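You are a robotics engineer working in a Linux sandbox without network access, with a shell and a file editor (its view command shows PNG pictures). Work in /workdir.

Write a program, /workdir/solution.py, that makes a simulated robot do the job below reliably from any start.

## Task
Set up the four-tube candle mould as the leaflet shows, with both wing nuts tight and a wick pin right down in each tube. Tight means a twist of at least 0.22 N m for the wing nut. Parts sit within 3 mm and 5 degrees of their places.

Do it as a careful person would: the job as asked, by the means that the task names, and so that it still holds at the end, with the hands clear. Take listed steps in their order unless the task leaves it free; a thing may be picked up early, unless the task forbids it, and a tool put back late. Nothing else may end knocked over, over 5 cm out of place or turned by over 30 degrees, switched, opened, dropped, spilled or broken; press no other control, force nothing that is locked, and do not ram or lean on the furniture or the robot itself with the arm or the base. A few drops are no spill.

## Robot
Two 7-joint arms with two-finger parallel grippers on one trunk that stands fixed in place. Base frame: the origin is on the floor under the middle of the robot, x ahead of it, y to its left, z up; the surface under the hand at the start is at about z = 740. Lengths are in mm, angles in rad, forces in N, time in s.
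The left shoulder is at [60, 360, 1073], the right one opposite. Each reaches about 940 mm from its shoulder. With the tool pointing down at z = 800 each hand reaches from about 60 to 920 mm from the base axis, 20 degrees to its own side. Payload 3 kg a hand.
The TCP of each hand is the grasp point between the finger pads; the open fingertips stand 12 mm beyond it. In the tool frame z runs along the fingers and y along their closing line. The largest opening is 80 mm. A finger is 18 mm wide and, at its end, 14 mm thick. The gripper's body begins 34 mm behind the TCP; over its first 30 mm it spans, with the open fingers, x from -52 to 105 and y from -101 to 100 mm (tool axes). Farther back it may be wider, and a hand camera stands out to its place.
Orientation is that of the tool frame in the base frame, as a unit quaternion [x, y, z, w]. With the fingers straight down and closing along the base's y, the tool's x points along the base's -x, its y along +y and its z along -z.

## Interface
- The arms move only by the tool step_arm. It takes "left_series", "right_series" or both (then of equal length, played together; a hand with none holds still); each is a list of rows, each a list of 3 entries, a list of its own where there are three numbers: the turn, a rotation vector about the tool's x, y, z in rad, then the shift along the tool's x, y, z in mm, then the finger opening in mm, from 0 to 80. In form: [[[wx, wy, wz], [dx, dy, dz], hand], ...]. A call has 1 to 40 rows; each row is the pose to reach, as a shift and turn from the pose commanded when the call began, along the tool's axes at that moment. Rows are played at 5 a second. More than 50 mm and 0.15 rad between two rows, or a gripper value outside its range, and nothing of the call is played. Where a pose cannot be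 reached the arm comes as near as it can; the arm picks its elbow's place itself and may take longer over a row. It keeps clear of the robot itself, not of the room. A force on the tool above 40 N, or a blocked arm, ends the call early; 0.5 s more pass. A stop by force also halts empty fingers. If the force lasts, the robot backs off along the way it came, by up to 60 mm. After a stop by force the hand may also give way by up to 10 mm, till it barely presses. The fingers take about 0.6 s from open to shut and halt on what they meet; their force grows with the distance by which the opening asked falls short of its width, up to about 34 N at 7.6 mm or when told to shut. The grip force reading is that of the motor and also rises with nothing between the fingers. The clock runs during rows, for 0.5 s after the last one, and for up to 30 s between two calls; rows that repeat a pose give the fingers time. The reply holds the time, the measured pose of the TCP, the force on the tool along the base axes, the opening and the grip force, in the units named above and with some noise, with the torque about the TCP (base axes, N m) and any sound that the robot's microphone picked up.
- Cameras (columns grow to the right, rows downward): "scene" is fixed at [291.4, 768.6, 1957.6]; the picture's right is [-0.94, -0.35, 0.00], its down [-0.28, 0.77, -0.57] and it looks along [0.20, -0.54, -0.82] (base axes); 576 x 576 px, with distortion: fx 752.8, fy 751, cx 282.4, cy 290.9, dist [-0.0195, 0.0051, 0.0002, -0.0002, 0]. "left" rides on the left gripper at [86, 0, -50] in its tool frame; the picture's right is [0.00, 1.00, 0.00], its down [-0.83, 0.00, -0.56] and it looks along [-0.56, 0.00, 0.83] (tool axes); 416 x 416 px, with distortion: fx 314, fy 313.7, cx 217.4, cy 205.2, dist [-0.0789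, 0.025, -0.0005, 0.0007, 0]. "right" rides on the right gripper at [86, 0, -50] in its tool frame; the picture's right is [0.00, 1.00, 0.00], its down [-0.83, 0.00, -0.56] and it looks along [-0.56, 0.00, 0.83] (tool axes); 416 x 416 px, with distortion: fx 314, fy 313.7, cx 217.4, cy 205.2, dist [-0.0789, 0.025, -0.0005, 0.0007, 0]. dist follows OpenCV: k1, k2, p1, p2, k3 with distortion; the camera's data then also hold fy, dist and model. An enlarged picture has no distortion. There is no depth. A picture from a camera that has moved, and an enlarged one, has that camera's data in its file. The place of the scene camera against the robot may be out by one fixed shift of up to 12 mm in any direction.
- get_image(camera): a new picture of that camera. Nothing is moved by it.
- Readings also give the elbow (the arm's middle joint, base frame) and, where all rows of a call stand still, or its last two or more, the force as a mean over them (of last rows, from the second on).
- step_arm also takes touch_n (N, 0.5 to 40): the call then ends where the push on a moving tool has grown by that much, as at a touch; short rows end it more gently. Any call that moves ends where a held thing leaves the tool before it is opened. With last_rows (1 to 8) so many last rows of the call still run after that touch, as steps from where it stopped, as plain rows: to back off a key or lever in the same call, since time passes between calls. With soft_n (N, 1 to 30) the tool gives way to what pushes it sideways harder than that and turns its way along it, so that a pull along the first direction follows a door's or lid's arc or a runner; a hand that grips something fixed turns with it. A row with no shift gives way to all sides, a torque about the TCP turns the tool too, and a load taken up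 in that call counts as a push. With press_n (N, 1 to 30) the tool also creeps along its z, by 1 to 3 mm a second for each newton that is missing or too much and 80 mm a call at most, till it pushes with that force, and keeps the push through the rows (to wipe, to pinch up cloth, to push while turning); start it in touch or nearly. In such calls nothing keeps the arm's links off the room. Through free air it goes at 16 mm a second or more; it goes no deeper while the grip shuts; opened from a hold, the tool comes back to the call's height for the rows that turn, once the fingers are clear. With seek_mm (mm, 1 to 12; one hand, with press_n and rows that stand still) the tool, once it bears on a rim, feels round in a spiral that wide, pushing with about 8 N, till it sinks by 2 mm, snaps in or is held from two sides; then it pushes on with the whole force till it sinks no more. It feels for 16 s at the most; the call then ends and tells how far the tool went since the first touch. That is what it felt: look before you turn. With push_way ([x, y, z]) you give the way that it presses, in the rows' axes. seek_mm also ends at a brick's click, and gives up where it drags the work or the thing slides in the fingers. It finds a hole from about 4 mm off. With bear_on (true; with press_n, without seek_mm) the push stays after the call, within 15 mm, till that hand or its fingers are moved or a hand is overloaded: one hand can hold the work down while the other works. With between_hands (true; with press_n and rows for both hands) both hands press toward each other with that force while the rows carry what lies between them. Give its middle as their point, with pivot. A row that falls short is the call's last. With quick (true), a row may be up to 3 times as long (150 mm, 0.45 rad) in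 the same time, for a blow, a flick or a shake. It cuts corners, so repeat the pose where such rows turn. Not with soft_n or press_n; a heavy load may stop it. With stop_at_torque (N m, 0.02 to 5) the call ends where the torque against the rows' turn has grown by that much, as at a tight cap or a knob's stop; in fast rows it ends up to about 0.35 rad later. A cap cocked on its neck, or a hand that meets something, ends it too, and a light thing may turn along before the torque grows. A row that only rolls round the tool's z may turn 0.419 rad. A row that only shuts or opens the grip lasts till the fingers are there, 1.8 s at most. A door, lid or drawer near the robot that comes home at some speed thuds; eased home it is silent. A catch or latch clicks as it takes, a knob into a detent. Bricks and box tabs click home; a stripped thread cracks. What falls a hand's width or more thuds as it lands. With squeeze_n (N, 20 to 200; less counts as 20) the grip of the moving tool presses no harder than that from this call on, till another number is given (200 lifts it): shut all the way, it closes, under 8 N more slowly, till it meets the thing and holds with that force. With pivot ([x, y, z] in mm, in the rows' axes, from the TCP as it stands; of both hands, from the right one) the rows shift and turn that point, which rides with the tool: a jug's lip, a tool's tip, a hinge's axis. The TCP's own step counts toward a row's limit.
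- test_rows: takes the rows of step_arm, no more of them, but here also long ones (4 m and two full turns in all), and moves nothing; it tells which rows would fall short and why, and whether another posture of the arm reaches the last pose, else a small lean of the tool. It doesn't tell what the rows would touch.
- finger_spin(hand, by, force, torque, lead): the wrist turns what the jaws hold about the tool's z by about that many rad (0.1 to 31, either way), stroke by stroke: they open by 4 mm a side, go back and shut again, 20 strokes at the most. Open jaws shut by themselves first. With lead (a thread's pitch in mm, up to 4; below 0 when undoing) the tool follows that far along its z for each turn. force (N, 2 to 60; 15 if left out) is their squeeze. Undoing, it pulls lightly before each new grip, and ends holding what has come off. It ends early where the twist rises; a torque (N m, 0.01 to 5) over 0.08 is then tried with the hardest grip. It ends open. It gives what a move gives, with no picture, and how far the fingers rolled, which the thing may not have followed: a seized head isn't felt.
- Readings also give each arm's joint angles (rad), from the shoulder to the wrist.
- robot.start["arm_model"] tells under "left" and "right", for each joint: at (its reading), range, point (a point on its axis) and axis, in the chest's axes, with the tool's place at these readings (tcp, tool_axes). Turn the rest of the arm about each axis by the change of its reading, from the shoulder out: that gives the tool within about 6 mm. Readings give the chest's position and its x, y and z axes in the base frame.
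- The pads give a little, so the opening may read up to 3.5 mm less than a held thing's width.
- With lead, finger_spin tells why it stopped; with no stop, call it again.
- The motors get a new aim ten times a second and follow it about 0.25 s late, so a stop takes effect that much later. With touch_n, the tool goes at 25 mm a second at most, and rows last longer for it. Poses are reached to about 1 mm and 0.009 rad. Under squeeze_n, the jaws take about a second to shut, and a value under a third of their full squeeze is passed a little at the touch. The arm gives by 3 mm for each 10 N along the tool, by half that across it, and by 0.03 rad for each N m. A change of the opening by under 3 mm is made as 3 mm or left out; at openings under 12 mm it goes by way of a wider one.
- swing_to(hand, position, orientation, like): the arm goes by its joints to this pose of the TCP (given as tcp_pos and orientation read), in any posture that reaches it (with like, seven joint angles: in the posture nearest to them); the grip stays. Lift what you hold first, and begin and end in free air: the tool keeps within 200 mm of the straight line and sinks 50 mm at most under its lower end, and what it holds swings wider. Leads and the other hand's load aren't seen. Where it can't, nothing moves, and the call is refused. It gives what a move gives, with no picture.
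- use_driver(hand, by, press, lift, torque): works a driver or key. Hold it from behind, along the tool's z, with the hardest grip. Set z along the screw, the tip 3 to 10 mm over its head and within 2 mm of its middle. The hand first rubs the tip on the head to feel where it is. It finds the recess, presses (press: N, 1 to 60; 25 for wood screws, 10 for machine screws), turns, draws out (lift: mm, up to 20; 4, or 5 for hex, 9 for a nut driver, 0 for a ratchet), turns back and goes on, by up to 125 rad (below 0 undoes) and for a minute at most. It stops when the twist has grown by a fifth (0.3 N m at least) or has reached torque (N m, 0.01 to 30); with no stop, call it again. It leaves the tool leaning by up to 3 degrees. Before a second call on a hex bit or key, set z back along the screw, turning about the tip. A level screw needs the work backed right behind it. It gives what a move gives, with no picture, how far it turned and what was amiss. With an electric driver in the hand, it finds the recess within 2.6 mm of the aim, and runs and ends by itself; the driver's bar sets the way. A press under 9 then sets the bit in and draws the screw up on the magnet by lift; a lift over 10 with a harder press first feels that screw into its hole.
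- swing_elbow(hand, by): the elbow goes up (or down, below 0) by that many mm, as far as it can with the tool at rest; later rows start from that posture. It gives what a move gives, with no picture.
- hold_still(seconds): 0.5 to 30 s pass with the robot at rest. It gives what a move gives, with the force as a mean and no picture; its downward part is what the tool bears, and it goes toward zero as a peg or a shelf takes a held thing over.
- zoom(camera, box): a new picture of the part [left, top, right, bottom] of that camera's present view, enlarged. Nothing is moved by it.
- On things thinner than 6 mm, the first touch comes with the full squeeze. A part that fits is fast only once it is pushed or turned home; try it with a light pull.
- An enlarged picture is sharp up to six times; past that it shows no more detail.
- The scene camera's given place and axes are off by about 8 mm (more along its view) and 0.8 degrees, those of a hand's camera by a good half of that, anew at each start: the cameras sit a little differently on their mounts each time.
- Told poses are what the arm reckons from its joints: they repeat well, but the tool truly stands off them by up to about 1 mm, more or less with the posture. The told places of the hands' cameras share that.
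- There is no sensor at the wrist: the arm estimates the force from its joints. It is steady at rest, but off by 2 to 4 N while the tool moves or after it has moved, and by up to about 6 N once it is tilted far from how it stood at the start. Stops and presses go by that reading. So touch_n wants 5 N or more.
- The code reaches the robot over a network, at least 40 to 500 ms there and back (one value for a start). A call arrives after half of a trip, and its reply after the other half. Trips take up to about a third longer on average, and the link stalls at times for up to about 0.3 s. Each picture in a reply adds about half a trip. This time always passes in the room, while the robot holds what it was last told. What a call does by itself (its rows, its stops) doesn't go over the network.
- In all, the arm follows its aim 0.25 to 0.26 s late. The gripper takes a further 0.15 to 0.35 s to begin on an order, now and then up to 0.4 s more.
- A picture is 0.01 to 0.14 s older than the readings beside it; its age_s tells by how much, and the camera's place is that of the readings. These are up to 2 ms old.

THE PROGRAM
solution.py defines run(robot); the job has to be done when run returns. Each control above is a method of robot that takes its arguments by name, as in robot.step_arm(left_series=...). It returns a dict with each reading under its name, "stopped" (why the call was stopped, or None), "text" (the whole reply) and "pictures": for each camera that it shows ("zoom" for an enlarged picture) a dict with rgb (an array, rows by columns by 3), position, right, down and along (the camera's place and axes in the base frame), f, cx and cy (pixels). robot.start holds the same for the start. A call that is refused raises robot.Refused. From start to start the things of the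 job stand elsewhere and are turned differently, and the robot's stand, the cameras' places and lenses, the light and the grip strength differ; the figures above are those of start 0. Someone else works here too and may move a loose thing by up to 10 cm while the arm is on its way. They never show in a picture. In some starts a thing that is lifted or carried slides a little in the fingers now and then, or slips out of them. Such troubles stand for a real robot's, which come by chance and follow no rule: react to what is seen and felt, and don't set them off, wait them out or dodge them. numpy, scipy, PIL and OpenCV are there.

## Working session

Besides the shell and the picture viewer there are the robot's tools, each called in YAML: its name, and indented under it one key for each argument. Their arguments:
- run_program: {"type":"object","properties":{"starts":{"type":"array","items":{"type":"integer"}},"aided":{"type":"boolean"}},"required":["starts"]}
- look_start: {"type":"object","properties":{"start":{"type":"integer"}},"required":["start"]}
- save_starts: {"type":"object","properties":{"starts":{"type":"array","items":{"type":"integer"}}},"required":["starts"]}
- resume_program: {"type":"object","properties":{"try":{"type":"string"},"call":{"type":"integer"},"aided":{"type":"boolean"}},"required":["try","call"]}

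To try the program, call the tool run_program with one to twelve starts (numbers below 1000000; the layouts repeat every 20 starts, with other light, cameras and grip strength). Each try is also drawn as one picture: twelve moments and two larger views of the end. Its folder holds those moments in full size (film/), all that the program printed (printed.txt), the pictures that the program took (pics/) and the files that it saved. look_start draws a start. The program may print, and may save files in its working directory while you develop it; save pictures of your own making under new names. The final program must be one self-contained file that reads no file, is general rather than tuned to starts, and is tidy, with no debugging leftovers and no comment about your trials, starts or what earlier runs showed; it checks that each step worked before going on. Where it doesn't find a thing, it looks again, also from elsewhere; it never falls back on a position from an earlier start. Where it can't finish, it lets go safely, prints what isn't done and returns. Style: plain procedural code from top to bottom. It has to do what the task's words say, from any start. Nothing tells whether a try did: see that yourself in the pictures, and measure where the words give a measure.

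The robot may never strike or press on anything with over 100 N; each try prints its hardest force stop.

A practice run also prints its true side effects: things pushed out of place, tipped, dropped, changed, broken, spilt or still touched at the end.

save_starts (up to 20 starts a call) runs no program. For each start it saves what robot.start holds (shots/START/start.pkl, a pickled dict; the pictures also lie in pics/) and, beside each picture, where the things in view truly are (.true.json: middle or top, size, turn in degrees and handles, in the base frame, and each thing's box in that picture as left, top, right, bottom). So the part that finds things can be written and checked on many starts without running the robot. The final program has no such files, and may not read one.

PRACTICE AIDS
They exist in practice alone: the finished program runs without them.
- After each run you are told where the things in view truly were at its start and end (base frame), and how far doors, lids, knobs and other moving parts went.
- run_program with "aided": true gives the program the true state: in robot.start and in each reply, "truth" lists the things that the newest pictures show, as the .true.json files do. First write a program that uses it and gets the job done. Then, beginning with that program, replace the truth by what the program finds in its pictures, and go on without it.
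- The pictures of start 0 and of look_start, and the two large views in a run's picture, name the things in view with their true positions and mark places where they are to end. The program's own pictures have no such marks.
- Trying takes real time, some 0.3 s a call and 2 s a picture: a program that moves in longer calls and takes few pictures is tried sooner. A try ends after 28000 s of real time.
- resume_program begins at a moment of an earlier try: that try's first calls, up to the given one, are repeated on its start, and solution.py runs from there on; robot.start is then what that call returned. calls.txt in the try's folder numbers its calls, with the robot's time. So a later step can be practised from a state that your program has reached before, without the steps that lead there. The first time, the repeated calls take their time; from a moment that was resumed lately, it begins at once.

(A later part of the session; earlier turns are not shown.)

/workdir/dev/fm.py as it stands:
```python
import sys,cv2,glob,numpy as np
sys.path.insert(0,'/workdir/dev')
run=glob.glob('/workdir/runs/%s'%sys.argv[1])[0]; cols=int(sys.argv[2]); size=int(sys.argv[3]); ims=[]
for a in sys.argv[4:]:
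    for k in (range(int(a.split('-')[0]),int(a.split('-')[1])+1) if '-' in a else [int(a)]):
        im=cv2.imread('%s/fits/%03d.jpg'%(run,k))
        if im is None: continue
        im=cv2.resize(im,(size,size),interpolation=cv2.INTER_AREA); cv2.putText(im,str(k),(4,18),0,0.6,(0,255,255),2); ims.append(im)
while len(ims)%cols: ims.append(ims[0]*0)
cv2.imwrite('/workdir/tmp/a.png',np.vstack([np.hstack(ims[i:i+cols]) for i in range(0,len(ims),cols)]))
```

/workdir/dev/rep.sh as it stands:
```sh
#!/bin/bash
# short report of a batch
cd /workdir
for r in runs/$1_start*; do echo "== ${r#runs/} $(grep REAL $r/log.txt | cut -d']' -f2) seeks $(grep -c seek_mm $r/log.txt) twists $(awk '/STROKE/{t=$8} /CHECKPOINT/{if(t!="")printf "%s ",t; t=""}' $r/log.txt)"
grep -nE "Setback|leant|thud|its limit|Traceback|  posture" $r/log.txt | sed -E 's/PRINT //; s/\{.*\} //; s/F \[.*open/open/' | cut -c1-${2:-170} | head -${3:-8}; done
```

run_program:
  starts: [61,75,29,32,36,38,39]

```text
start 61: the program ran to its end; ended at 1562 s after 705 calls; force stops 0; side effects: none; picture: runs/024_start61/film.png
truly, at the start (base frame, mm): mould frame middle [603.0, 121.0, 821.0], turned 32.0 degrees; tip former middle [425.0, 425.0, 759.0], turned -88.0 degrees; mould tube middle [565.0, 406.0, 799.0], turned -137.0 degrees; wick pin middle [500.0, -305.0, 826.0], turned -89.0 degrees; tip former middle [427.0, 299.0, 759.0], turned -109.0 degrees; mould tube middle [568.0, 346.0, 799.0], turned -88.0 degrees; wick pin middle [552.0, -304.0, 826.0], turned -89.0 degrees; tip former middle [496.0, 483.0, 759.0], turned 69.0 degrees; mould tube middle [635.0, 433.0, 799.0], turned -88.0 degrees; wick pin middle [604.0, -303.0, 826.0], turned -89.0 degrees; tip former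 middle [723.0, 425.0, 755.0], turned -159.0 degrees; mould tube middle [638.0, 348.0, 799.0], turned -88.0 degrees; wick pin middle [697.0, -309.0, 767.0], turned -8.0 degrees; pouring trough middle [556.0, -159.0, 756.0], turned 1.0 degrees; spacer middle [578.0, -218.0, 752.0], turned 127.0 degrees; spacer middle [625.0, -223.0, 752.0], turned 111.0 degrees
truly, at the end (base frame, mm): mould frame middle [603.0, 121.0, 821.0], turned 32.0 degrees; tip former middle [625.0, 135.0, 761.0], turned -101.0 degrees; mould tube middle [625.0, 135.0, 819.0], turned -133.0 degrees; wick pin middle [668.0, 163.0, 832.0], turned -57.0 degrees; tip former middle [669.0, 163.0, 761.0], turned 163.0 degrees; mould tube middle [581.0, 107.0, 819.0], turned -40.0 degrees; wick pin middle [581.0, 107.0, 832.0], turned -57.0 degrees; tip former middle [538.0, 79.0, 761.0], turned 71.0 degrees; mould tube middle [669.0, 163.0, 819.0], turned 154.0 degrees; wick pin middle [625.0, 135.0, 832.0], turned -57.0 degrees; tip former middle [581.0, 107.0, 761.0], turned -24.0 degrees; mould tube middle [538.0, 79.0, 819.0], turned -86.0 degrees; wick pin middle [537.0, 79.0, 832.0], turned 123.0 degrees; pouring trough middle [603.0, 121.0, 881.0], turned 33.0 degrees; spacer middle [709.0, 188.0, 886.0], turned -66.0 degrees; spacer middle [497.0, 55.0, 886.0], turned 128.0 degrees
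Setback: the pin is not where it was thought to lie
The mould is set up.

start 75: the program ran to its end; ended at 1639 s after 800 calls; force stops 0; side effects: none; picture: runs/024_start75/film.png
truly, at the start (base frame, mm): mould frame middle [489.0, -17.0, 821.0], turned 132.0 degrees; tip former middle [325.0, 320.0, 759.0], turned -82.0 degrees; mould tube middle [476.0, 348.0, 799.0], turned -114.0 degrees; wick pin middle [402.0, -404.0, 826.0], turned -88.0 degrees; tip former middle [337.0, 236.0, 759.0], turned -82.0 degrees; mould tube middle [476.0, 255.0, 799.0], turned -82.0 degrees; wick pin middle [454.0, -402.0, 826.0], turned -88.0 degrees; tip former middle [392.0, 375.0, 759.0], turned -119.0 degrees; mould tube middle [544.0, 381.0, 799.0], turned 123.0 degrees; wick pin middle [504.0, -399.0, 826.0], turned -88.0 degrees; tip former middle [404.0, 245.0, 759.0], turned -82.0 degrees; mould tube middle [548.0, 280.0, 799.0], turned 14.0 degrees; wick pin middle [599.0, -381.0, 753.0], turned -171.0 degrees; pouring trough middle [454.0, -255.0, 756.0], turned 2.0 degrees; spacer middle [484.0, -323.0, 752.0], turned 119.0 degrees; spacer middle [561.0, -341.0, 752.0], turned -5.0 degrees
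truly, at the end (base frame, mm): mould frame middle [489.0, -17.0, 821.0], turned 132.0 degrees; tip former middle [471.0, 2.0, 761.0], turned -179.0 degrees; mould tube middle [470.0, 2.0, 819.0], turned -132.0 degrees; wick pin middle [435.0, 41.0, 832.0], turned 43.0 degrees; tip former middle [541.0, -76.0, 761.0], turned 131.0 degrees; mould tube middle [506.0, -37.0, 819.0], turned -115.0 degrees; wick pin middle [470.0, 2.0, 832.0], turned -138.0 degrees; tip former middle [436.0, 40.0, 761.0], turned -138.0 degrees; mould tube middle [540.0, -76.0, 819.0], turned -74.0 degrees; wick pin middle [505.0, -36.0, 832.0], turned -138.0 degrees; tip former middle [506.0, -37.0, 761.0], turned -175.0 degrees; mould tube middle [436.0, 40.0, 819.0], turned -18.0 degrees; wick pin middle [540.0, -76.0, 832.0], turned -138.0 degrees; pouring trough middle [488.0, -17.0, 881.0], turned -48.0 degrees; spacer middle [573.0, -110.0, 886.0], turned -42.0 degrees; spacer middle [405.0, 76.0, 886.0], turned 65.0 degrees
Setback: the right hand did not get through (stopped in row 4 (right hand): the held thing left the tool; the commanded pose is now the measured one)
Setback: the nut is no longer where it was seen
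Setback: the right hand did not get through (stopped in row 4 (right hand): the held thing left the tool; the commanded pose is now the measured one)
The mould is set up.

start 29: the program ran to its end; ended at 1575 s after 756 calls; force stops 0; side effects: none; picture: runs/024_start29/film.png
truly, at the start (base frame, mm): mould frame middle [601.0, -2.0, 821.0], turned 162.0 degrees; tip former middle [441.0, 388.0, 759.0], turned -90.0 degrees; mould tube middle [581.0, 388.0, 799.0], turned -90.0 degrees; wick pin middle [506.0, -360.0, 826.0], turned -90.0 degrees; tip former middle [421.0, 322.0, 759.0], turned 140.0 degrees; mould tube middle [580.0, 303.0, 799.0], turned -90.0 degrees; wick pin middle [557.0, -360.0, 826.0], turned -90.0 degrees; tip former middle [527.0, 388.0, 759.0], turned -180.0 degrees; mould tube middle [673.0, 406.0, 799.0], turned -81.0 degrees; wick pin middle [608.0, -358.0, 826.0], turned -90.0 degrees; tip former middle [508.0, 303.0, 759.0], turned -90.0 degrees; mould tube middle [670.0, 325.0, 799.0], turned 95.0 degrees; wick pin middle [741.0, -295.0, 753.0], turned 93.0 degrees; pouring trough middle [563.0, -213.0, 756.0], turned 0.0 degrees; spacer middle [598.0, -313.0, 752.0], turned -104.0 degrees; spacer middle [668.0, -289.0, 752.0], turned -91.0 degrees
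truly, at the end (base frame, mm): mould frame middle [601.0, -3.0, 821.0], turned 162.0 degrees; tip former middle [676.0, -27.0, 761.0], turned 117.0 degrees; mould tube middle [676.0, -27.0, 819.0], turned 101.0 degrees; wick pin middle [576.0, 6.0, 831.0], turned -108.0 degrees; tip former middle [527.0, 22.0, 761.0], turned 77.0 degrees; mould tube middle [577.0, 6.0, 819.0], turned -139.0 degrees; wick pin middle [624.0, -10.0, 831.0], turned -108.0 degrees; tip former middle [576.0, 6.0, 761.0], turned 88.0 degrees; mould tube middle [626.0, -11.0, 819.0], turned -113.0 degrees; wick pin middle [526.0, 22.0, 831.0], turned -108.0 degrees; tip former middle [626.0, -11.0, 761.0], turned -168.0 degrees; mould tube middle [528.0, 22.0, 819.0], turned 62.0 degrees; wick pin middle [675.0, -27.0, 831.0], turned -108.0 degrees; pouring trough middle [601.0, -3.0, 880.0], turned -18.0 degrees; spacer middle [482.0, 36.0, 885.0], turned -168.0 degrees; spacer middle [719.0, -42.0, 885.0], turned 127.0 degrees
Setback: the right arm did not get through (stopped (right hand): the held thing left the tool; the commanded pose is now the measured one)
Setback: the fingers did not get hold of the nut
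The mould is set up.

start 32: the program ran to its end; ended at 1566 s after 732 calls; force stops 0; side effects: none; picture: runs/024_start32/film.png
truly, at the start (base frame, mm): mould frame middle [642.0, 168.0, 821.0], turned 7.0 degrees; tip former middle [483.0, 426.0, 759.0], turned -87.0 degrees; mould tube middle [668.0, 436.0, 799.0], turned 97.0 degrees; wick pin middle [546.0, -303.0, 826.0], turned -90.0 degrees; tip former middle [488.0, 341.0, 759.0], turned -87.0 degrees; mould tube middle [627.0, 349.0, 799.0], turned -87.0 degrees; wick pin middle [598.0, -304.0, 826.0], turned -90.0 degrees; tip former middle [580.0, 484.0, 759.0], turned 104.0 degrees; mould tube middle [773.0, 417.0, 795.0], turned 155.0 degrees; wick pin middle [648.0, -302.0, 826.0], turned -90.0 degrees; tip former middle [573.0, 352.0, 759.0], turned -90.0 degrees; mould tube middle [694.0, 365.0, 799.0], turned -88.0 degrees; wick pin middle [842.0, -258.0, 744.0], turned 32.0 degrees; pouring trough middle [603.0, -157.0, 756.0], turned 0.0 degrees; spacer middle [664.0, -240.0, 752.0], turned 39.0 degrees; spacer middle [708.0, -233.0, 752.0], turned -90.0 degrees
truly, at the end (base frame, mm): mould frame middle [642.0, 168.0, 821.0], turned 7.0 degrees; tip former middle [617.0, 164.0, 761.0], turned -125.0 degrees; mould tube middle [617.0, 164.0, 819.0], turned 74.0 degrees; wick pin middle [719.0, 177.0, 832.0], turned 76.0 degrees; tip former middle [720.0, 177.0, 761.0], turned 142.0 degrees; mould tube middle [564.0, 158.0, 819.0], turned -108.0 degrees; wick pin middle [564.0, 157.0, 832.0], turned -83.0 degrees; tip former middle [565.0, 158.0, 761.0], turned 50.0 degrees; mould tube middle [668.0, 170.0, 819.0], turned 131.0 degrees; wick pin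 middle [616.0, 164.0, 832.0], turned -82.0 degrees; tip former middle [668.0, 171.0, 761.0], turned 21.0 degrees; mould tube middle [720.0, 178.0, 819.0], turned 137.0 degrees; wick pin middle [667.0, 171.0, 832.0], turned -84.0 degrees; pouring trough middle [642.0, 168.0, 881.0], turned 7.0 degrees; spacer middle [766.0, 183.0, 886.0], turned -15.0 degrees; spacer middle [518.0, 152.0, 886.0], turned -174.0 degrees
Setback: no tube can be brought to its seat
The mould is set up.

start 36: the program ran to its end; ended at 1308 s after 579 calls; force stops 0; side effects: none; picture: runs/024_start36/film.png
truly, at the start (base frame, mm): mould frame middle [480.0, -83.0, 821.0], turned -2.0 degrees; tip former middle [393.0, 375.0, 759.0], turned -90.0 degrees; mould tube middle [524.0, 348.0, 799.0], turned 75.0 degrees; wick pin middle [446.0, -353.0, 826.0], turned -90.0 degrees; tip former middle [467.0, 243.0, 759.0], turned 30.0 degrees; mould tube middle [533.0, 290.0, 799.0], turned -90.0 degrees; wick pin middle [498.0, -354.0, 826.0], turned -90.0 degrees; tip former middle [672.0, 377.0, 755.0], turned -89.0 degrees; mould tube middle [626.0, 435.0, 799.0], turned 145.0 degrees; wick pin middle [550.0, -353.0, 826.0], turned -90.0 degrees; tip former middle [465.0, 317.0, 759.0], turned 22.0 degrees; mould tube middle [678.0, 298.0, 795.0], turned 56.0 degrees; wick pin middle [602.0, -354.0, 826.0], turned -90.0 degrees; pouring trough middle [503.0, -207.0, 756.0], turned 0.0 degrees; spacer middle [553.0, -283.0, 752.0], turned -90.0 degrees; spacer middle [608.0, -283.0, 752.0], turned -90.0 degrees
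truly, at the end (base frame, mm): mould frame middle [480.0, -83.0, 821.0], turned -2.0 degrees; tip former middle [403.0, -81.0, 761.0], turned -137.0 degrees; mould tube middle [455.0, -83.0, 819.0], turned 43.0 degrees; wick pin middle [402.0, -81.0, 832.0], turned -92.0 degrees; tip former middle [559.0, -86.0, 761.0], turned -15.0 degrees; mould tube middle [507.0, -84.0, 819.0], turned -77.0 degrees; wick pin middle [455.0, -83.0, 832.0], turned -92.0 degrees; tip former middle [507.0, -84.0, 761.0], turned -31.0 degrees; mould tube middle [403.0, -81.0, 819.0], turned 97.0 degrees; wick pin middle [559.0, -85.0, 832.0], turned -92.0 degrees; tip former middle [455.0, -83.0, 761.0], turned -114.0 degrees; mould tube middle [559.0, -86.0, 819.0], turned -95.0 degrees; wick pin middle [506.0, -84.0, 832.0], turned -91.0 degrees; pouring trough middle [481.0, -83.0, 881.0], turned 178.0 degrees; spacer middle [356.0, -79.0, 886.0], turned -26.0 degrees; spacer middle [605.0, -87.0, 886.0], turned 152.0 degrees
The mould is set up.

start 38: the program ran to its end; ended at 1300 s after 617 calls; force stops 0; side effects: none; picture: runs/024_start38/film.png
truly, at the start (base frame, mm): mould frame middle [535.0, 25.0, 821.0], turned 164.0 degrees; tip former middle [376.0, 418.0, 759.0], turned -86.0 degrees; mould tube middle [516.0, 428.0, 799.0], turned -86.0 degrees; wick pin middle [446.0, -303.0, 826.0], turned -90.0 degrees; tip former middle [537.0, 289.0, 759.0], turned -153.0 degrees; mould tube middle [521.0, 343.0, 799.0], turned -86.0 degrees; wick pin middle [498.0, -304.0, 826.0], turned -90.0 degrees; tip former middle [444.0, 423.0, 759.0], turned -86.0 degrees; mould tube middle [674.0, 466.0, 795.0], turned 24.0 degrees; wick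 pin middle [550.0, -303.0, 826.0], turned -90.0 degrees; tip former middle [612.0, 333.0, 759.0], turned -157.0 degrees; mould tube middle [593.0, 390.0, 799.0], turned 9.0 degrees; wick pin middle [602.0, -304.0, 826.0], turned -90.0 degrees; pouring trough middle [503.0, -157.0, 756.0], turned 0.0 degrees; spacer middle [553.0, -233.0, 752.0], turned -90.0 degrees; spacer middle [625.0, -236.0, 752.0], turned -49.0 degrees
truly, at the end (base frame, mm): mould frame middle [535.0, 24.0, 821.0], turned 164.0 degrees; tip former middle [610.0, 3.0, 761.0], turned 109.0 degrees; mould tube middle [509.0, 31.0, 819.0], turned -147.0 degrees; wick pin middle [459.0, 46.0, 831.0], turned -106.0 degrees; tip former middle [510.0, 31.0, 761.0], turned -95.0 degrees; mould tube middle [611.0, 3.0, 819.0], turned 108.0 degrees; wick pin middle [560.0, 18.0, 831.0], turned -107.0 degrees; tip former middle [460.0, 46.0, 761.0], turned 167.0 degrees; mould tube middle [560.0, 18.0, 819.0], turned -22.0 degrees; wick pin middle [509.0, 32.0, 831.0], turned -105.0 degrees; tip former middle [560.0, 18.0, 761.0], turned -158.0 degrees; mould tube middle [460.0, 46.0, 819.0], turned -21.0 degrees; wick pin middle [609.0, 3.0, 832.0], turned -107.0 degrees; pouring trough middle [535.0, 25.0, 880.0], turned -16.0 degrees; spacer middle [415.0, 59.0, 885.0], turned -32.0 degrees; spacer middle [655.0, -11.0, 886.0], turned -94.0 degrees
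The mould is set up.

start 39: the program ran to its end; ended at 1714 s after 712 calls; force stops 0; side effects: none; picture: runs/024_start39/film.png
truly, at the start (base frame, mm): mould frame middle [574.0, 10.0, 821.0], turned 152.0 degrees; tip former middle [454.0, 404.0, 759.0], turned -95.0 degrees; mould tube middle [579.0, 382.0, 799.0], turned -115.0 degrees; wick pin middle [495.0, -352.0, 826.0], turned -90.0 degrees; tip former middle [446.0, 284.0, 759.0], turned -93.0 degrees; mould tube middle [570.0, 297.0, 799.0], turned 141.0 degrees; wick pin middle [546.0, -352.0, 826.0], turned -90.0 degrees; tip former middle [516.0, 426.0, 759.0], turned -65.0 degrees; mould tube middle [689.0, 444.0, 799.0], turned -76.0 degrees; wick pin middle [599.0, -352.0, 826.0], turned -90.0 degrees; tip former middle [501.0, 292.0, 759.0], turned 175.0 degrees; mould tube middle [656.0, 303.0, 799.0], turned -95.0 degrees; wick pin middle [692.0, -305.0, 752.0], turned 176.0 degrees; pouring trough middle [553.0, -207.0, 756.0], turned 0.0 degrees; spacer middle [575.0, -297.0, 752.0], turned -121.0 degrees; spacer middle [658.0, -283.0, 752.0], turned -90.0 degrees
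truly, at the end (base frame, mm): mould frame middle [574.0, 10.0, 821.0], turned 152.0 degrees; tip former middle [643.0, -27.0, 761.0], turned 102.0 degrees; mould tube middle [643.0, -27.0, 819.0], turned 67.0 degrees; wick pin middle [505.0, 47.0, 832.0], turned -118.0 degrees; tip former middle [505.0, 46.0, 761.0], turned -150.0 degrees; mould tube middle [597.0, -3.0, 819.0], turned 113.0 degrees; wick pin middle [597.0, -2.0, 831.0], turned -118.0 degrees; tip former middle [597.0, -2.0, 761.0], turned -17.0 degrees; mould tube middle [552.0, 21.0, 819.0], turned -149.0 degrees; wick pin middle [551.0, 23.0, 831.0], turned -118.0 degrees; tip former middle [552.0, 22.0, 761.0], turned 72.0 degrees; mould tube middle [505.0, 46.0, 819.0], turned -122.0 degrees; wick pin middle [643.0, -26.0, 831.0], turned 62.0 degrees; pouring trough middle [574.0, 10.0, 880.0], turned -28.0 degrees; spacer middle [464.0, 68.0, 886.0], turned 135.0 degrees; spacer middle [685.0, -48.0, 885.0], turned -133.0 degrees
The mould is set up.
```

```bash
cd /workdir; dev/rep.sh 024; L=runs/024_start32/log.txt; n=$(grep -n "CHECKPOINT pin -78" $L | cut -d: -f1); sed -n "$n,\$p" $L | grep -E "TAKE|let go|fit#[0-9]+ pin  |CHECK" | cut -c1-150
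```

```text
== 024_start29  REAL 2939 s, cpu 699 s seeks 0 twists 0.37 0.57 
69:[88 229]    posture left [519.7 390.8 808.1] [-0.82  0.49  0.49  2.35 -2.19 -0.04  1.52] [-0.28  0.38  0.    2.65 -0.7  -0.33  0.17]
73:[92 236]    posture left [519.9 389.5 797.8] [-0.86  0.53  0.54  2.34 -2.21 -0.01  1.51] [-0.26  0.42  0.    2.65 -0.63 -0.36  0.11]
75:[93 242]    posture left [ 518.6  388.5 1175.1] [-2.15  0.9   2.28  2.41 -0.73  1.03  0.22] [-0.1  -0.53  0.    2.46  0.2   0.84 -0.47]
326:[429 920] swing_to r pos [ 543.6 -152.1  926.7] open 0.0 | heard: thud stopped (right hand): the held thing left the tool; the commanded pose is now the measured one
327:[429 920] Setback: the right arm did not get through (stopped (right hand): the held thing left the tool; the commanded pose is now the measured one)
341:[455 978] Setback: the fingers did not get hold of the nut
== 024_start32  REAL 2943 s, cpu 703 s seeks 4 twists 0.45 0.50 
133:[164 336] Setback: no tube can be brought to its seat
== 024_start36  REAL 2253 s, cpu 317 s seeks 2 twists 0.35 0.47 
66:[85 232]    posture left [463.6 318.3 807. ] [-0.04  0.23  0.2   2.79  0.33 -0.09 -0.43] None
70:[89 239]    posture left [463.7 318.6 796.8] [-0.07  0.27  0.23  2.78  0.31 -0.12 -0.44] [-0.04  0.27  0.    2.77 -0.52 -0.12  0.23]
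== 024_start38  REAL 2453 s, cpu 449 s seeks 3 twists 0.54 0.56 
== 024_start39  REAL 2922 s, cpu 503 s seeks 1 twists 0.57 0.59 
222:[282 758]    posture left [684.6 -49.2 962.6] [ 0.01  1.04  0.89  1.07 -0.38  1.36 -1.62] [ 0.49  0.84  0.    1.08  0.36  1.35 -1.93]
223:[283 760]    posture left [ 683.5  -49.2 1017. ] [ 0.03  0.99  0.9   0.99 -0.36  1.47 -1.61] [ 0.49  0.81  0.    0.99  0.35  1.46 -1.89]
== 024_start61  REAL 2396 s, cpu 373 s seeks 1 twists 0.64 0.50 
314:[417 946]    posture right [ 465.4 -172.2  944.6] [ 2.4   0.53 -1.74  2.72  0.95  0.3  -0.15] [ 0.38 -0.16  0.    2.75 -0.72  0.23  1.05]
424:[574 1263] Setback: the pin is not where it was thought to lie
== 024_start75  REAL 2712 s, cpu 590 s seeks 3 twists 0.48 0.69 
240:[307 710] Setback: the right hand did not get through (stopped in row 4 (right hand): the held thing left the tool; the commanded pose is now the measured one)
252:[329 756] Setback: the nut is no longer where it was seen
482:[665 1369] step_arm r pos [ 610.2 -457.6  883.9] open 0.0 | heard: thud stopped in row 4 (right hand): the held thing left the tool; the commanded pose is now the mea
483:[665 1369] GO FAILED [ 610.46 -457.41  942.  ] miss [-12.09  -0.27  56.83] [-0.03  0.19  0.15] [-0.17  0.34 -0.05  2.12  0.3   0.78  0.97] 0, -393.9, 1342.8] right jo
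484:[665 1369] Setback: the right hand did not get through (stopped in row 4 (right hand): the held thing left the tool; the commanded pose is now the measured one)
[582 1176] CHECKPOINT pin -78
[597 1199]   fit#137 pin  [1.56 0.98 0.32] [ 0.43  0.3  -3.87] sup 0.82 at [ 865.87 -298.6   747.13]
[597 1199]   fit#138 pin  [-0.02  0.06  0.01] [-0.01 -0.01 -0.23] sup 0.82 at [ 865.86 -298.61  747.19]
[597 1199] TAKE pin right cost 0.7 lean 1 yaw -1  open 27 [ 598.32 -305.97  901.69] to seat
[602 1236]   fit#139 pin  [ 1.17 -0.23 -0.46] [-0.16 -0.85  0.69] sup 0.77 at [ 598.71 -305.72  870.22]
[613 1262]   let go pin [565.86 156.26 875.98] F [1.1 2.1 1.1]
[616 1265]   fit#146 pin  [-0.11 -0.5  -0.75] [ 0.17 -0.53 -0.04] sup 0.74 at [565.29 156.03 876.53]
[616 1265] CHECKPOINT pin -26
[616 1265] TAKE pin right cost 0.7 lean 1 yaw 0  open 27 [ 647.55 -301.7   901.97] to seat
[622 1302]   fit#147 pin  [ 0.87 -0.26 -0.53] [ 0.07 -0.45 -0.18] sup 0.79 at [ 648.32 -302.55  870.44]
[633 1329]   let go pin [617.72 162.72 876.05] F [1.9 1.  5.5]
[636 1332]   fit#154 pin  [-0.24 -0.8  -0.4 ] [ 0.13 -0.23  0.22] sup 0.75 at [617.27 162.11 876.82]
[636 1332] CHECKPOINT pin 26
[636 1332] TAKE pin right cost 11.6 lean 24 yaw 122  open 52 [ 866.96 -300.38  756.12] to rest [ 589.9  -155.05  750.5 ] tip 90
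[642 1371]   fit#155 pin  [ 0.16  0.53 -0.68] [ 4.1  -4.41  0.38] sup 0.77 at [ 866.04 -298.1   746.  ]
[652 1391]   let go pin [ 590.65 -154.96  749.77] F [1.4 0.8 5.7]
[663 1404]   fit#158 pin  [ 1.36 -0.31 -0.8 ] [-2.    0.93 -5.58] sup 0.79 at [ 589.88 -156.65  750.58]
[663 1404]   fit#159 pin  [-0.01 -0.04  0.02] [-0.    0.02 -0.81] sup 0.79 at [ 589.87 -156.64  750.54]
[663 1404] TAKE pin right cost 6.8 lean 40 yaw 150  open 27 [ 570.03 -145.22  760.02] to rest [669.2  169.47 880.22] tip 0
[667 1418]   fit#160 pin  [0.17 0.33 0.01] [0.82 0.68 0.03] sup 0.79 at [ 590.04 -156.34  750.96]
[678 1444]   let go pin [670.15 170.38 880.59] F [1.9 3.5 2. ]
[680 1447] TAKE pin left cost 0.6 lean 0 yaw -82  open 27 [669.2  169.47 908.22] to seat
[689 1464]   fit#163 pin  [-0.61  0.61 -1.  ] [ 0.24  0.06 -8.37] sup 0.70 at [668.53 169.88 876.22]
[699 1490]   let go pin [667.98 171.38 875.56] F [-2.8 -0.3  4.6]
[702 1493]   fit#170 pin  [-0.73  0.4  -1.21] [-0.07 -0.62 -0.94] sup 0.73 at [667.01 171.55 876.  ]
[702 1493] CHECKPOINT pin 78
[702 1493] TAKE pin right cost 5.8 lean 32 yaw -1  open 27 [ 546.34 -305.39  903.21] to seat
[710 1506]   fit#171 pin  [ 0.25 -2.53  0.18] [-2.62  0.16  0.99] sup 0.85 at [ 546.95 -305.19  870.65]
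[724 1553]   let go pin [719.77 176.23 878.65] F [5.4 7.9 0. ]
[727 1556]   fit#184 pin  [-1.02  0.06  1.41] [ 0.08  0.67 -3.28] sup 0.51 at [719.33 175.75 878.55]
[732 1566] CHECKPOINT end
```

```bash
cd /workdir; L=runs/024_start32/log.txt; n=$(grep -n "CHECKPOINT pin 78" $L | cut -d: -f1); sed -n "$n,\$p" $L | grep -v swing_to | cut -c1-190; python3 dev/fm.py 024_start32 3 400 171 173 178 182 184 170
```

```text
[702 1493] CHECKPOINT pin 78
[702 1493] TAKE pin right cost 5.8 lean 32 yaw -1  open 27 [ 546.34 -305.39  903.21] to seat
[710 1506]   fit#171 pin  [ 0.25 -2.53  0.18] [-2.62  0.16  0.99] sup 0.85 at [ 546.95 -305.19  870.65]
[711 1509] step_arm r {'touch_n': 8.0} pos [ 546.5 -305.5  903.2] F [2.8 0.7 0.3] M [-0.12  0.18  0.05] open 26.7 | 
[713 1512]   width 11.9
[719 1522]   fit#172 pin held [ 0. -0.  0.] [ 0.    0.   12.86] sup 0.39 at [ 719.91  176.9  1031.74]
[719 1522]   fit#173 pin held [-0.53 -0.23  0.36] [-2.46 -0.04 -0.28] sup 0.70 at [ 719.79  175.81 1031.17]
[719 1522]   fit#174 frame  [ 0.37 -1.77 -0.26] [ 0.    0.   -0.03] sup 0.90 at [642.58 166.14 739.74]
[721 1525]   fit#175 pin held [ 0. -0.  0.] [ 0.   -0.   -2.09] sup 0.54 at [ 719.61  176.18 1011.05]
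[721 1525]   fit#176 pin held [-2.51  0.31  0.69] [ 0.07  2.5  -0.06] sup 0.51 at [ 719.26  175.92 1009.14]
[721 1525]   fit#177 pin held [ 0. -0.  0.] [ 0.   -0.   -2.09] sup 0.54 at [ 719.61  176.18 1011.05]
[721 1525]   fit#178 pin held [-4.58 -0.13  1.46] [-0.4  7.2 -0.5] sup 0.37 at [ 720.61  175.88 1007.56]
[721 1525]   fit#179 pin held [ 0. -0.  0.] [ 0.   -0.   -2.09] sup 0.54 at [ 719.61  176.18 1011.05]
[721 1525]   fit#180 pin held [-16.62  -0.52   7.67] [-0.23 11.68 -0.68] sup 0.35 at [716.22 176.67 996.32]
[721 1525]   fit#181 pin held [ 0. -0.  0.] [ 0.   -0.   -2.09] sup 0.54 at [ 719.61  176.18 1011.05]
[721 1525]   fit#182 pin held [-20.71  -1.18   8.61] [ 0.58 14.54 -3.14] sup 0.28 at [714.89 177.25 993.72]
[721 1525]   fit#183 frame  [ 0.12 -0.07 -0.04] [ 0.  0. -0.] sup 0.88 at [642.7  166.08 739.96]
[722 1536] step_arm r {'touch_n': 7.0} pos [721.5 175.7 913.3] F [1.8 2.  0. ] M [-0.19 -0.13 -0.12] open 11.6 | stopped in row 37 (right hand): touch
[723 1543] step_arm r {'press_n': 10, 'seek_mm': 2.5} pos [723.1 178.  913.1] F [-2.1 -4.1 -0.3] M [-0.41  0.13 -0.12] open 11.9 | the right tool went since the first touch: [1.6, 2.4, -0.1]
[724 1553] step_arm r {'press_n': 10, 'seek_mm': 2.5} pos [719.7 175.3 911.8] F [5.4 7.9 0. ] M [-0.22  0.25 -0.07] open 11.9 | the right tool went since the first touch: [-3.5, -3.2, -1.1] 
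[724 1553]   let go pin [719.77 176.23 878.65] F [5.4 7.9 0. ]
[727 1556]   fit#184 pin  [-1.02  0.06  1.41] [ 0.08  0.67 -3.28] sup 0.51 at [719.33 175.75 878.55]
[732 1566] PRINT The mould is set up.
[732 1566] CHECKPOINT end
[732 1566] REAL 2943 s, cpu 703 s
```

View /workdir/tmp/a.png

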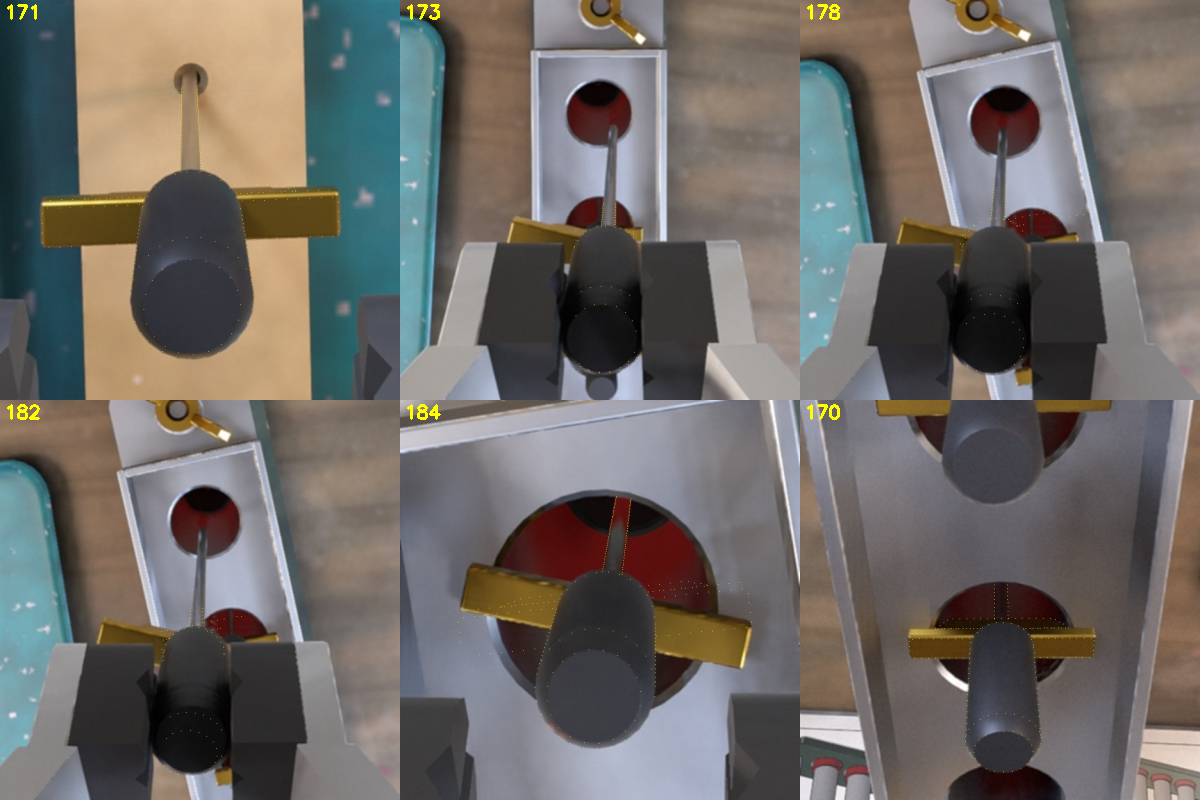

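```bash
cd /workdir; f() { sed -n "$2" runs/024_start$1/log.txt | grep -vE "swing_to|GO FAIL|hold_still" | cut -c1-160; echo; }; f 75 '230,266p'; f 75 '474,481p'; grep -E "TAKE pin" runs/024_start75/log.txt | cut -c1-150|head -4; f 29 '318,353p'; f 32 '130,146p'; grep "search pin" runs/024_start61/log.txt;  f 61 '421,423p'
```

```text
[295 680]   let go nut [ 361.72 -262.14  746.1 ] F [ 0.6 -3.8 -2. ]
[297 683] TAKE nut right cost 2.2 lean 12 yaw -16  open 55 [ 361.26 -262.06  760.98] to seat
[303 702]   fit#74 nut  [ 0.51 -0.21  0.  ] [ 0.    0.   -0.94] sup 0.88 at [ 361.57 -262.2   744.  ]
[304 705] step_arm r {'touch_n': 8.0} pos [ 362.4 -262.3  761.4] F [ 0.  -1.6 -0.2] M [0.05 0.13 0.07] open 55.1 | 
[305 707]   shut 41.2
[306 709]   width 41.2
[307 710] step_arm r {} pos [ 361.3 -261.6  886.5] F [ 1.1 -1.1 -1.9] M [ 0.2   0.13 -0.01] open 6.7 | stopped in row 4 (right hand): the held thing left the to
[307 710] PRINT Setback: the right hand did not get through (stopped in row 4 (right hand): the held thing left the tool; the commanded pose is now the measured
[308 712]   let go nut [ 360.86 -261.68  869.22] F [ 1.2 -1.  -1.5]
[323 733] search nut 1 [([363, -263, 755], 0)]
[323 733] TAKE nut right cost 2.8 lean 12 yaw 150  open 55 [ 363.57 -263.2   760.98] to seat
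[328 754]   fit#75 nut  [-2.26  2.31  0.79] [0.   0.   2.82] sup 0.10 at [ 361.24 -260.68  744.79]
[329 756] PRINT Setback: the nut is no longer where it was seen
[344 778] search nut 1 [([384, -330, 755], 0)]
[344 778] TAKE nut left cost 19.2 lean 24 yaw -8  open 55 [ 328.8  -343.42  759.5 ] to rest [ 363.3  -258.63  747.25] tip 24
[353 806]   fit#76 nut  [-0.59  0.24 -1.14] [-0.91  0.11 -0.33] sup 0.82 at [ 342.44 -345.28  751.52]

[657 1326]   fit#142 pin  [ 1.35  1.21 -3.28] [ -1.67   1.2  -10.42] sup 0.77 at [ 592.18 -338.91  752.32]
[657 1326]   fit#143 pin  [-0.03  0.24 -0.05] [ 0.03  0.02 -1.08] sup 0.77 at [ 592.17 -338.96  752.56]
[657 1326] TAKE pin right cost 22.3 lean 12 yaw -80  open 17 [ 612.03 -455.88  761.11] to rest [ 355.93 -275.38  750.58] tip 90
[661 1362]   fit#144 pin  [ 0.04 -1.56 -0.22] [ 0.14  0.07 -0.47] sup 0.91 at [ 592.41 -340.5   752.4 ]
[662 1365] step_arm r {'touch_n': 8.0} pos [ 611.7 -458.   760.8] F [-0.5  0.7 -0.4] M [-0.06  0.02  0.14] open 17.1 | 
[663 1366]   shut 2.2
[664 1367]   width 2.2

[657 1326] TAKE pin right cost 22.3 lean 12 yaw -80  open 17 [ 612.03 -455.88  761.11] to rest [ 355.93 -275.38  750.58] tip 90
[692 1417] TAKE pin right cost 9.3 lean 44 yaw 113 slanted open 21 [ 578.06 -345.23  761.24] to rest [471.01   2.54 880.36] tip 0
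[711 1463] TAKE pin left cost 0.6 lean 0 yaw -120  open 27 [471.01   2.54 908.36] to seat
[734 1509] TAKE pin right cost 0.8 lean 1 yaw 2  open 27 [ 503.57 -405.97  902.19] to seat
[419 896] CHECKPOINT nut 125
[419 896] TAKE nut right cost 6.0 lean 0 yaw -89  open 55 [ 537.68 -283.48  761.  ] to seat
[424 908]   fit#101 nut  [ 0.42 -0.32 -0.19] [ 0.    0.   -0.65] sup 0.88 at [ 538.18 -289.3   743.81]
[425 912] step_arm r {'touch_n': 8.0} pos [ 538.4 -283.7  760.9] F [-1.7 -1.5  0.6] M [ 0.17 -0.23 -0.02] open 53.5 | 
[426 913]   shut 41.3
[427 915]   width 41.3
[429 920] PRINT Setback: the right arm did not get through (stopped (right hand): the held thing left the tool; the commanded pose is now the measured one)
[430 922]   let go nut [ 549.06 -152.71  909.33] F [-1.8  0.4 -0.9]
[446 944] search nut 1 [([540, -135, 751], 0)]
[446 944] TAKE nut right cost 11.4 lean 0 yaw -1 slanted open 55 [ 539.91 -134.77  757.  ] to seat
[451 966]   fit#102 nut  [ 0.72 -0.65 -0.21] [ 0.    0.   -0.19] sup 0.85 at [ 540.63 -135.42  739.79]
[452 969] step_arm r {'touch_n': 8.0} pos [ 540.4 -135.1  757.2] F [-0.7  1.5 -1.1] M [-0.07 -0.06  0.22] open 55.6 | 
[453 974]   shut 44.1
[455 978] PRINT Setback: the fingers did not get hold of the nut
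[471 1000] search nut 1 [([540, -134, 751], 0)]
[471 1000] TAKE nut right cost 2.6 lean 0 yaw 90  open 18 [ 539.89 -113.36  753.5 ] to rest [ 534. -224.  744.] tip 0
[476 1035]   fit#103 nut  [ 0.64 -0.29 -0.22] [ 0.    0.   -0.28] sup 0.59 at [ 540.4  -134.04  739.78]
[477 1039] step_arm r {'touch_n': 8.0} pos [ 540.1 -113.4  753.2] F [-1.1  2.1  0.7] M [-0.22 -0.03 -0.01] open 18.2 | 

[161 333]   let go tube [616.09 165.26 763.54] F [-2.1 -1.5  1. ]
[164 336]   fit#45 tube  [ 0.44  0.47 -0.42] [-0.21  0.06  0.  ] sup 0.84 at [616.22 165.52 763.59]
[164 336] CHECKPOINT tube 26
[164 336] PRINT Setback: no tube can be brought to its seat
[165 369] NO ROUTE left [ 844.35  284.61 1077.  ]
[183 392] search tube 1 [([773, 417, 795], 0)]
[183 392] TAKE tube left cost 0.0 lean 0 yaw -0  open 48 [773.2  417.36 838.  ] to seat

[22 44] search pin 4 [([604, -303, 827], 0), ([500, -305, 826], 1), ([552, -304, 826], 0), ([697, -311, 767], 106)]
[590 1290] search pin 1 [([774, -380, 744], 87)]
[574 1263]   fit#136 pin  [-8.48 -0.41 -4.87] [  4.94  -6.13 -31.88] sup 0.31 at [ 681.88 -347.16  755.83]
[574 1263]   fit#137 pin  [0.28 0.08 0.21] [ 0.1  -0.15 -0.93] sup 0.32 at [ 682.09 -347.39  755.65]
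```

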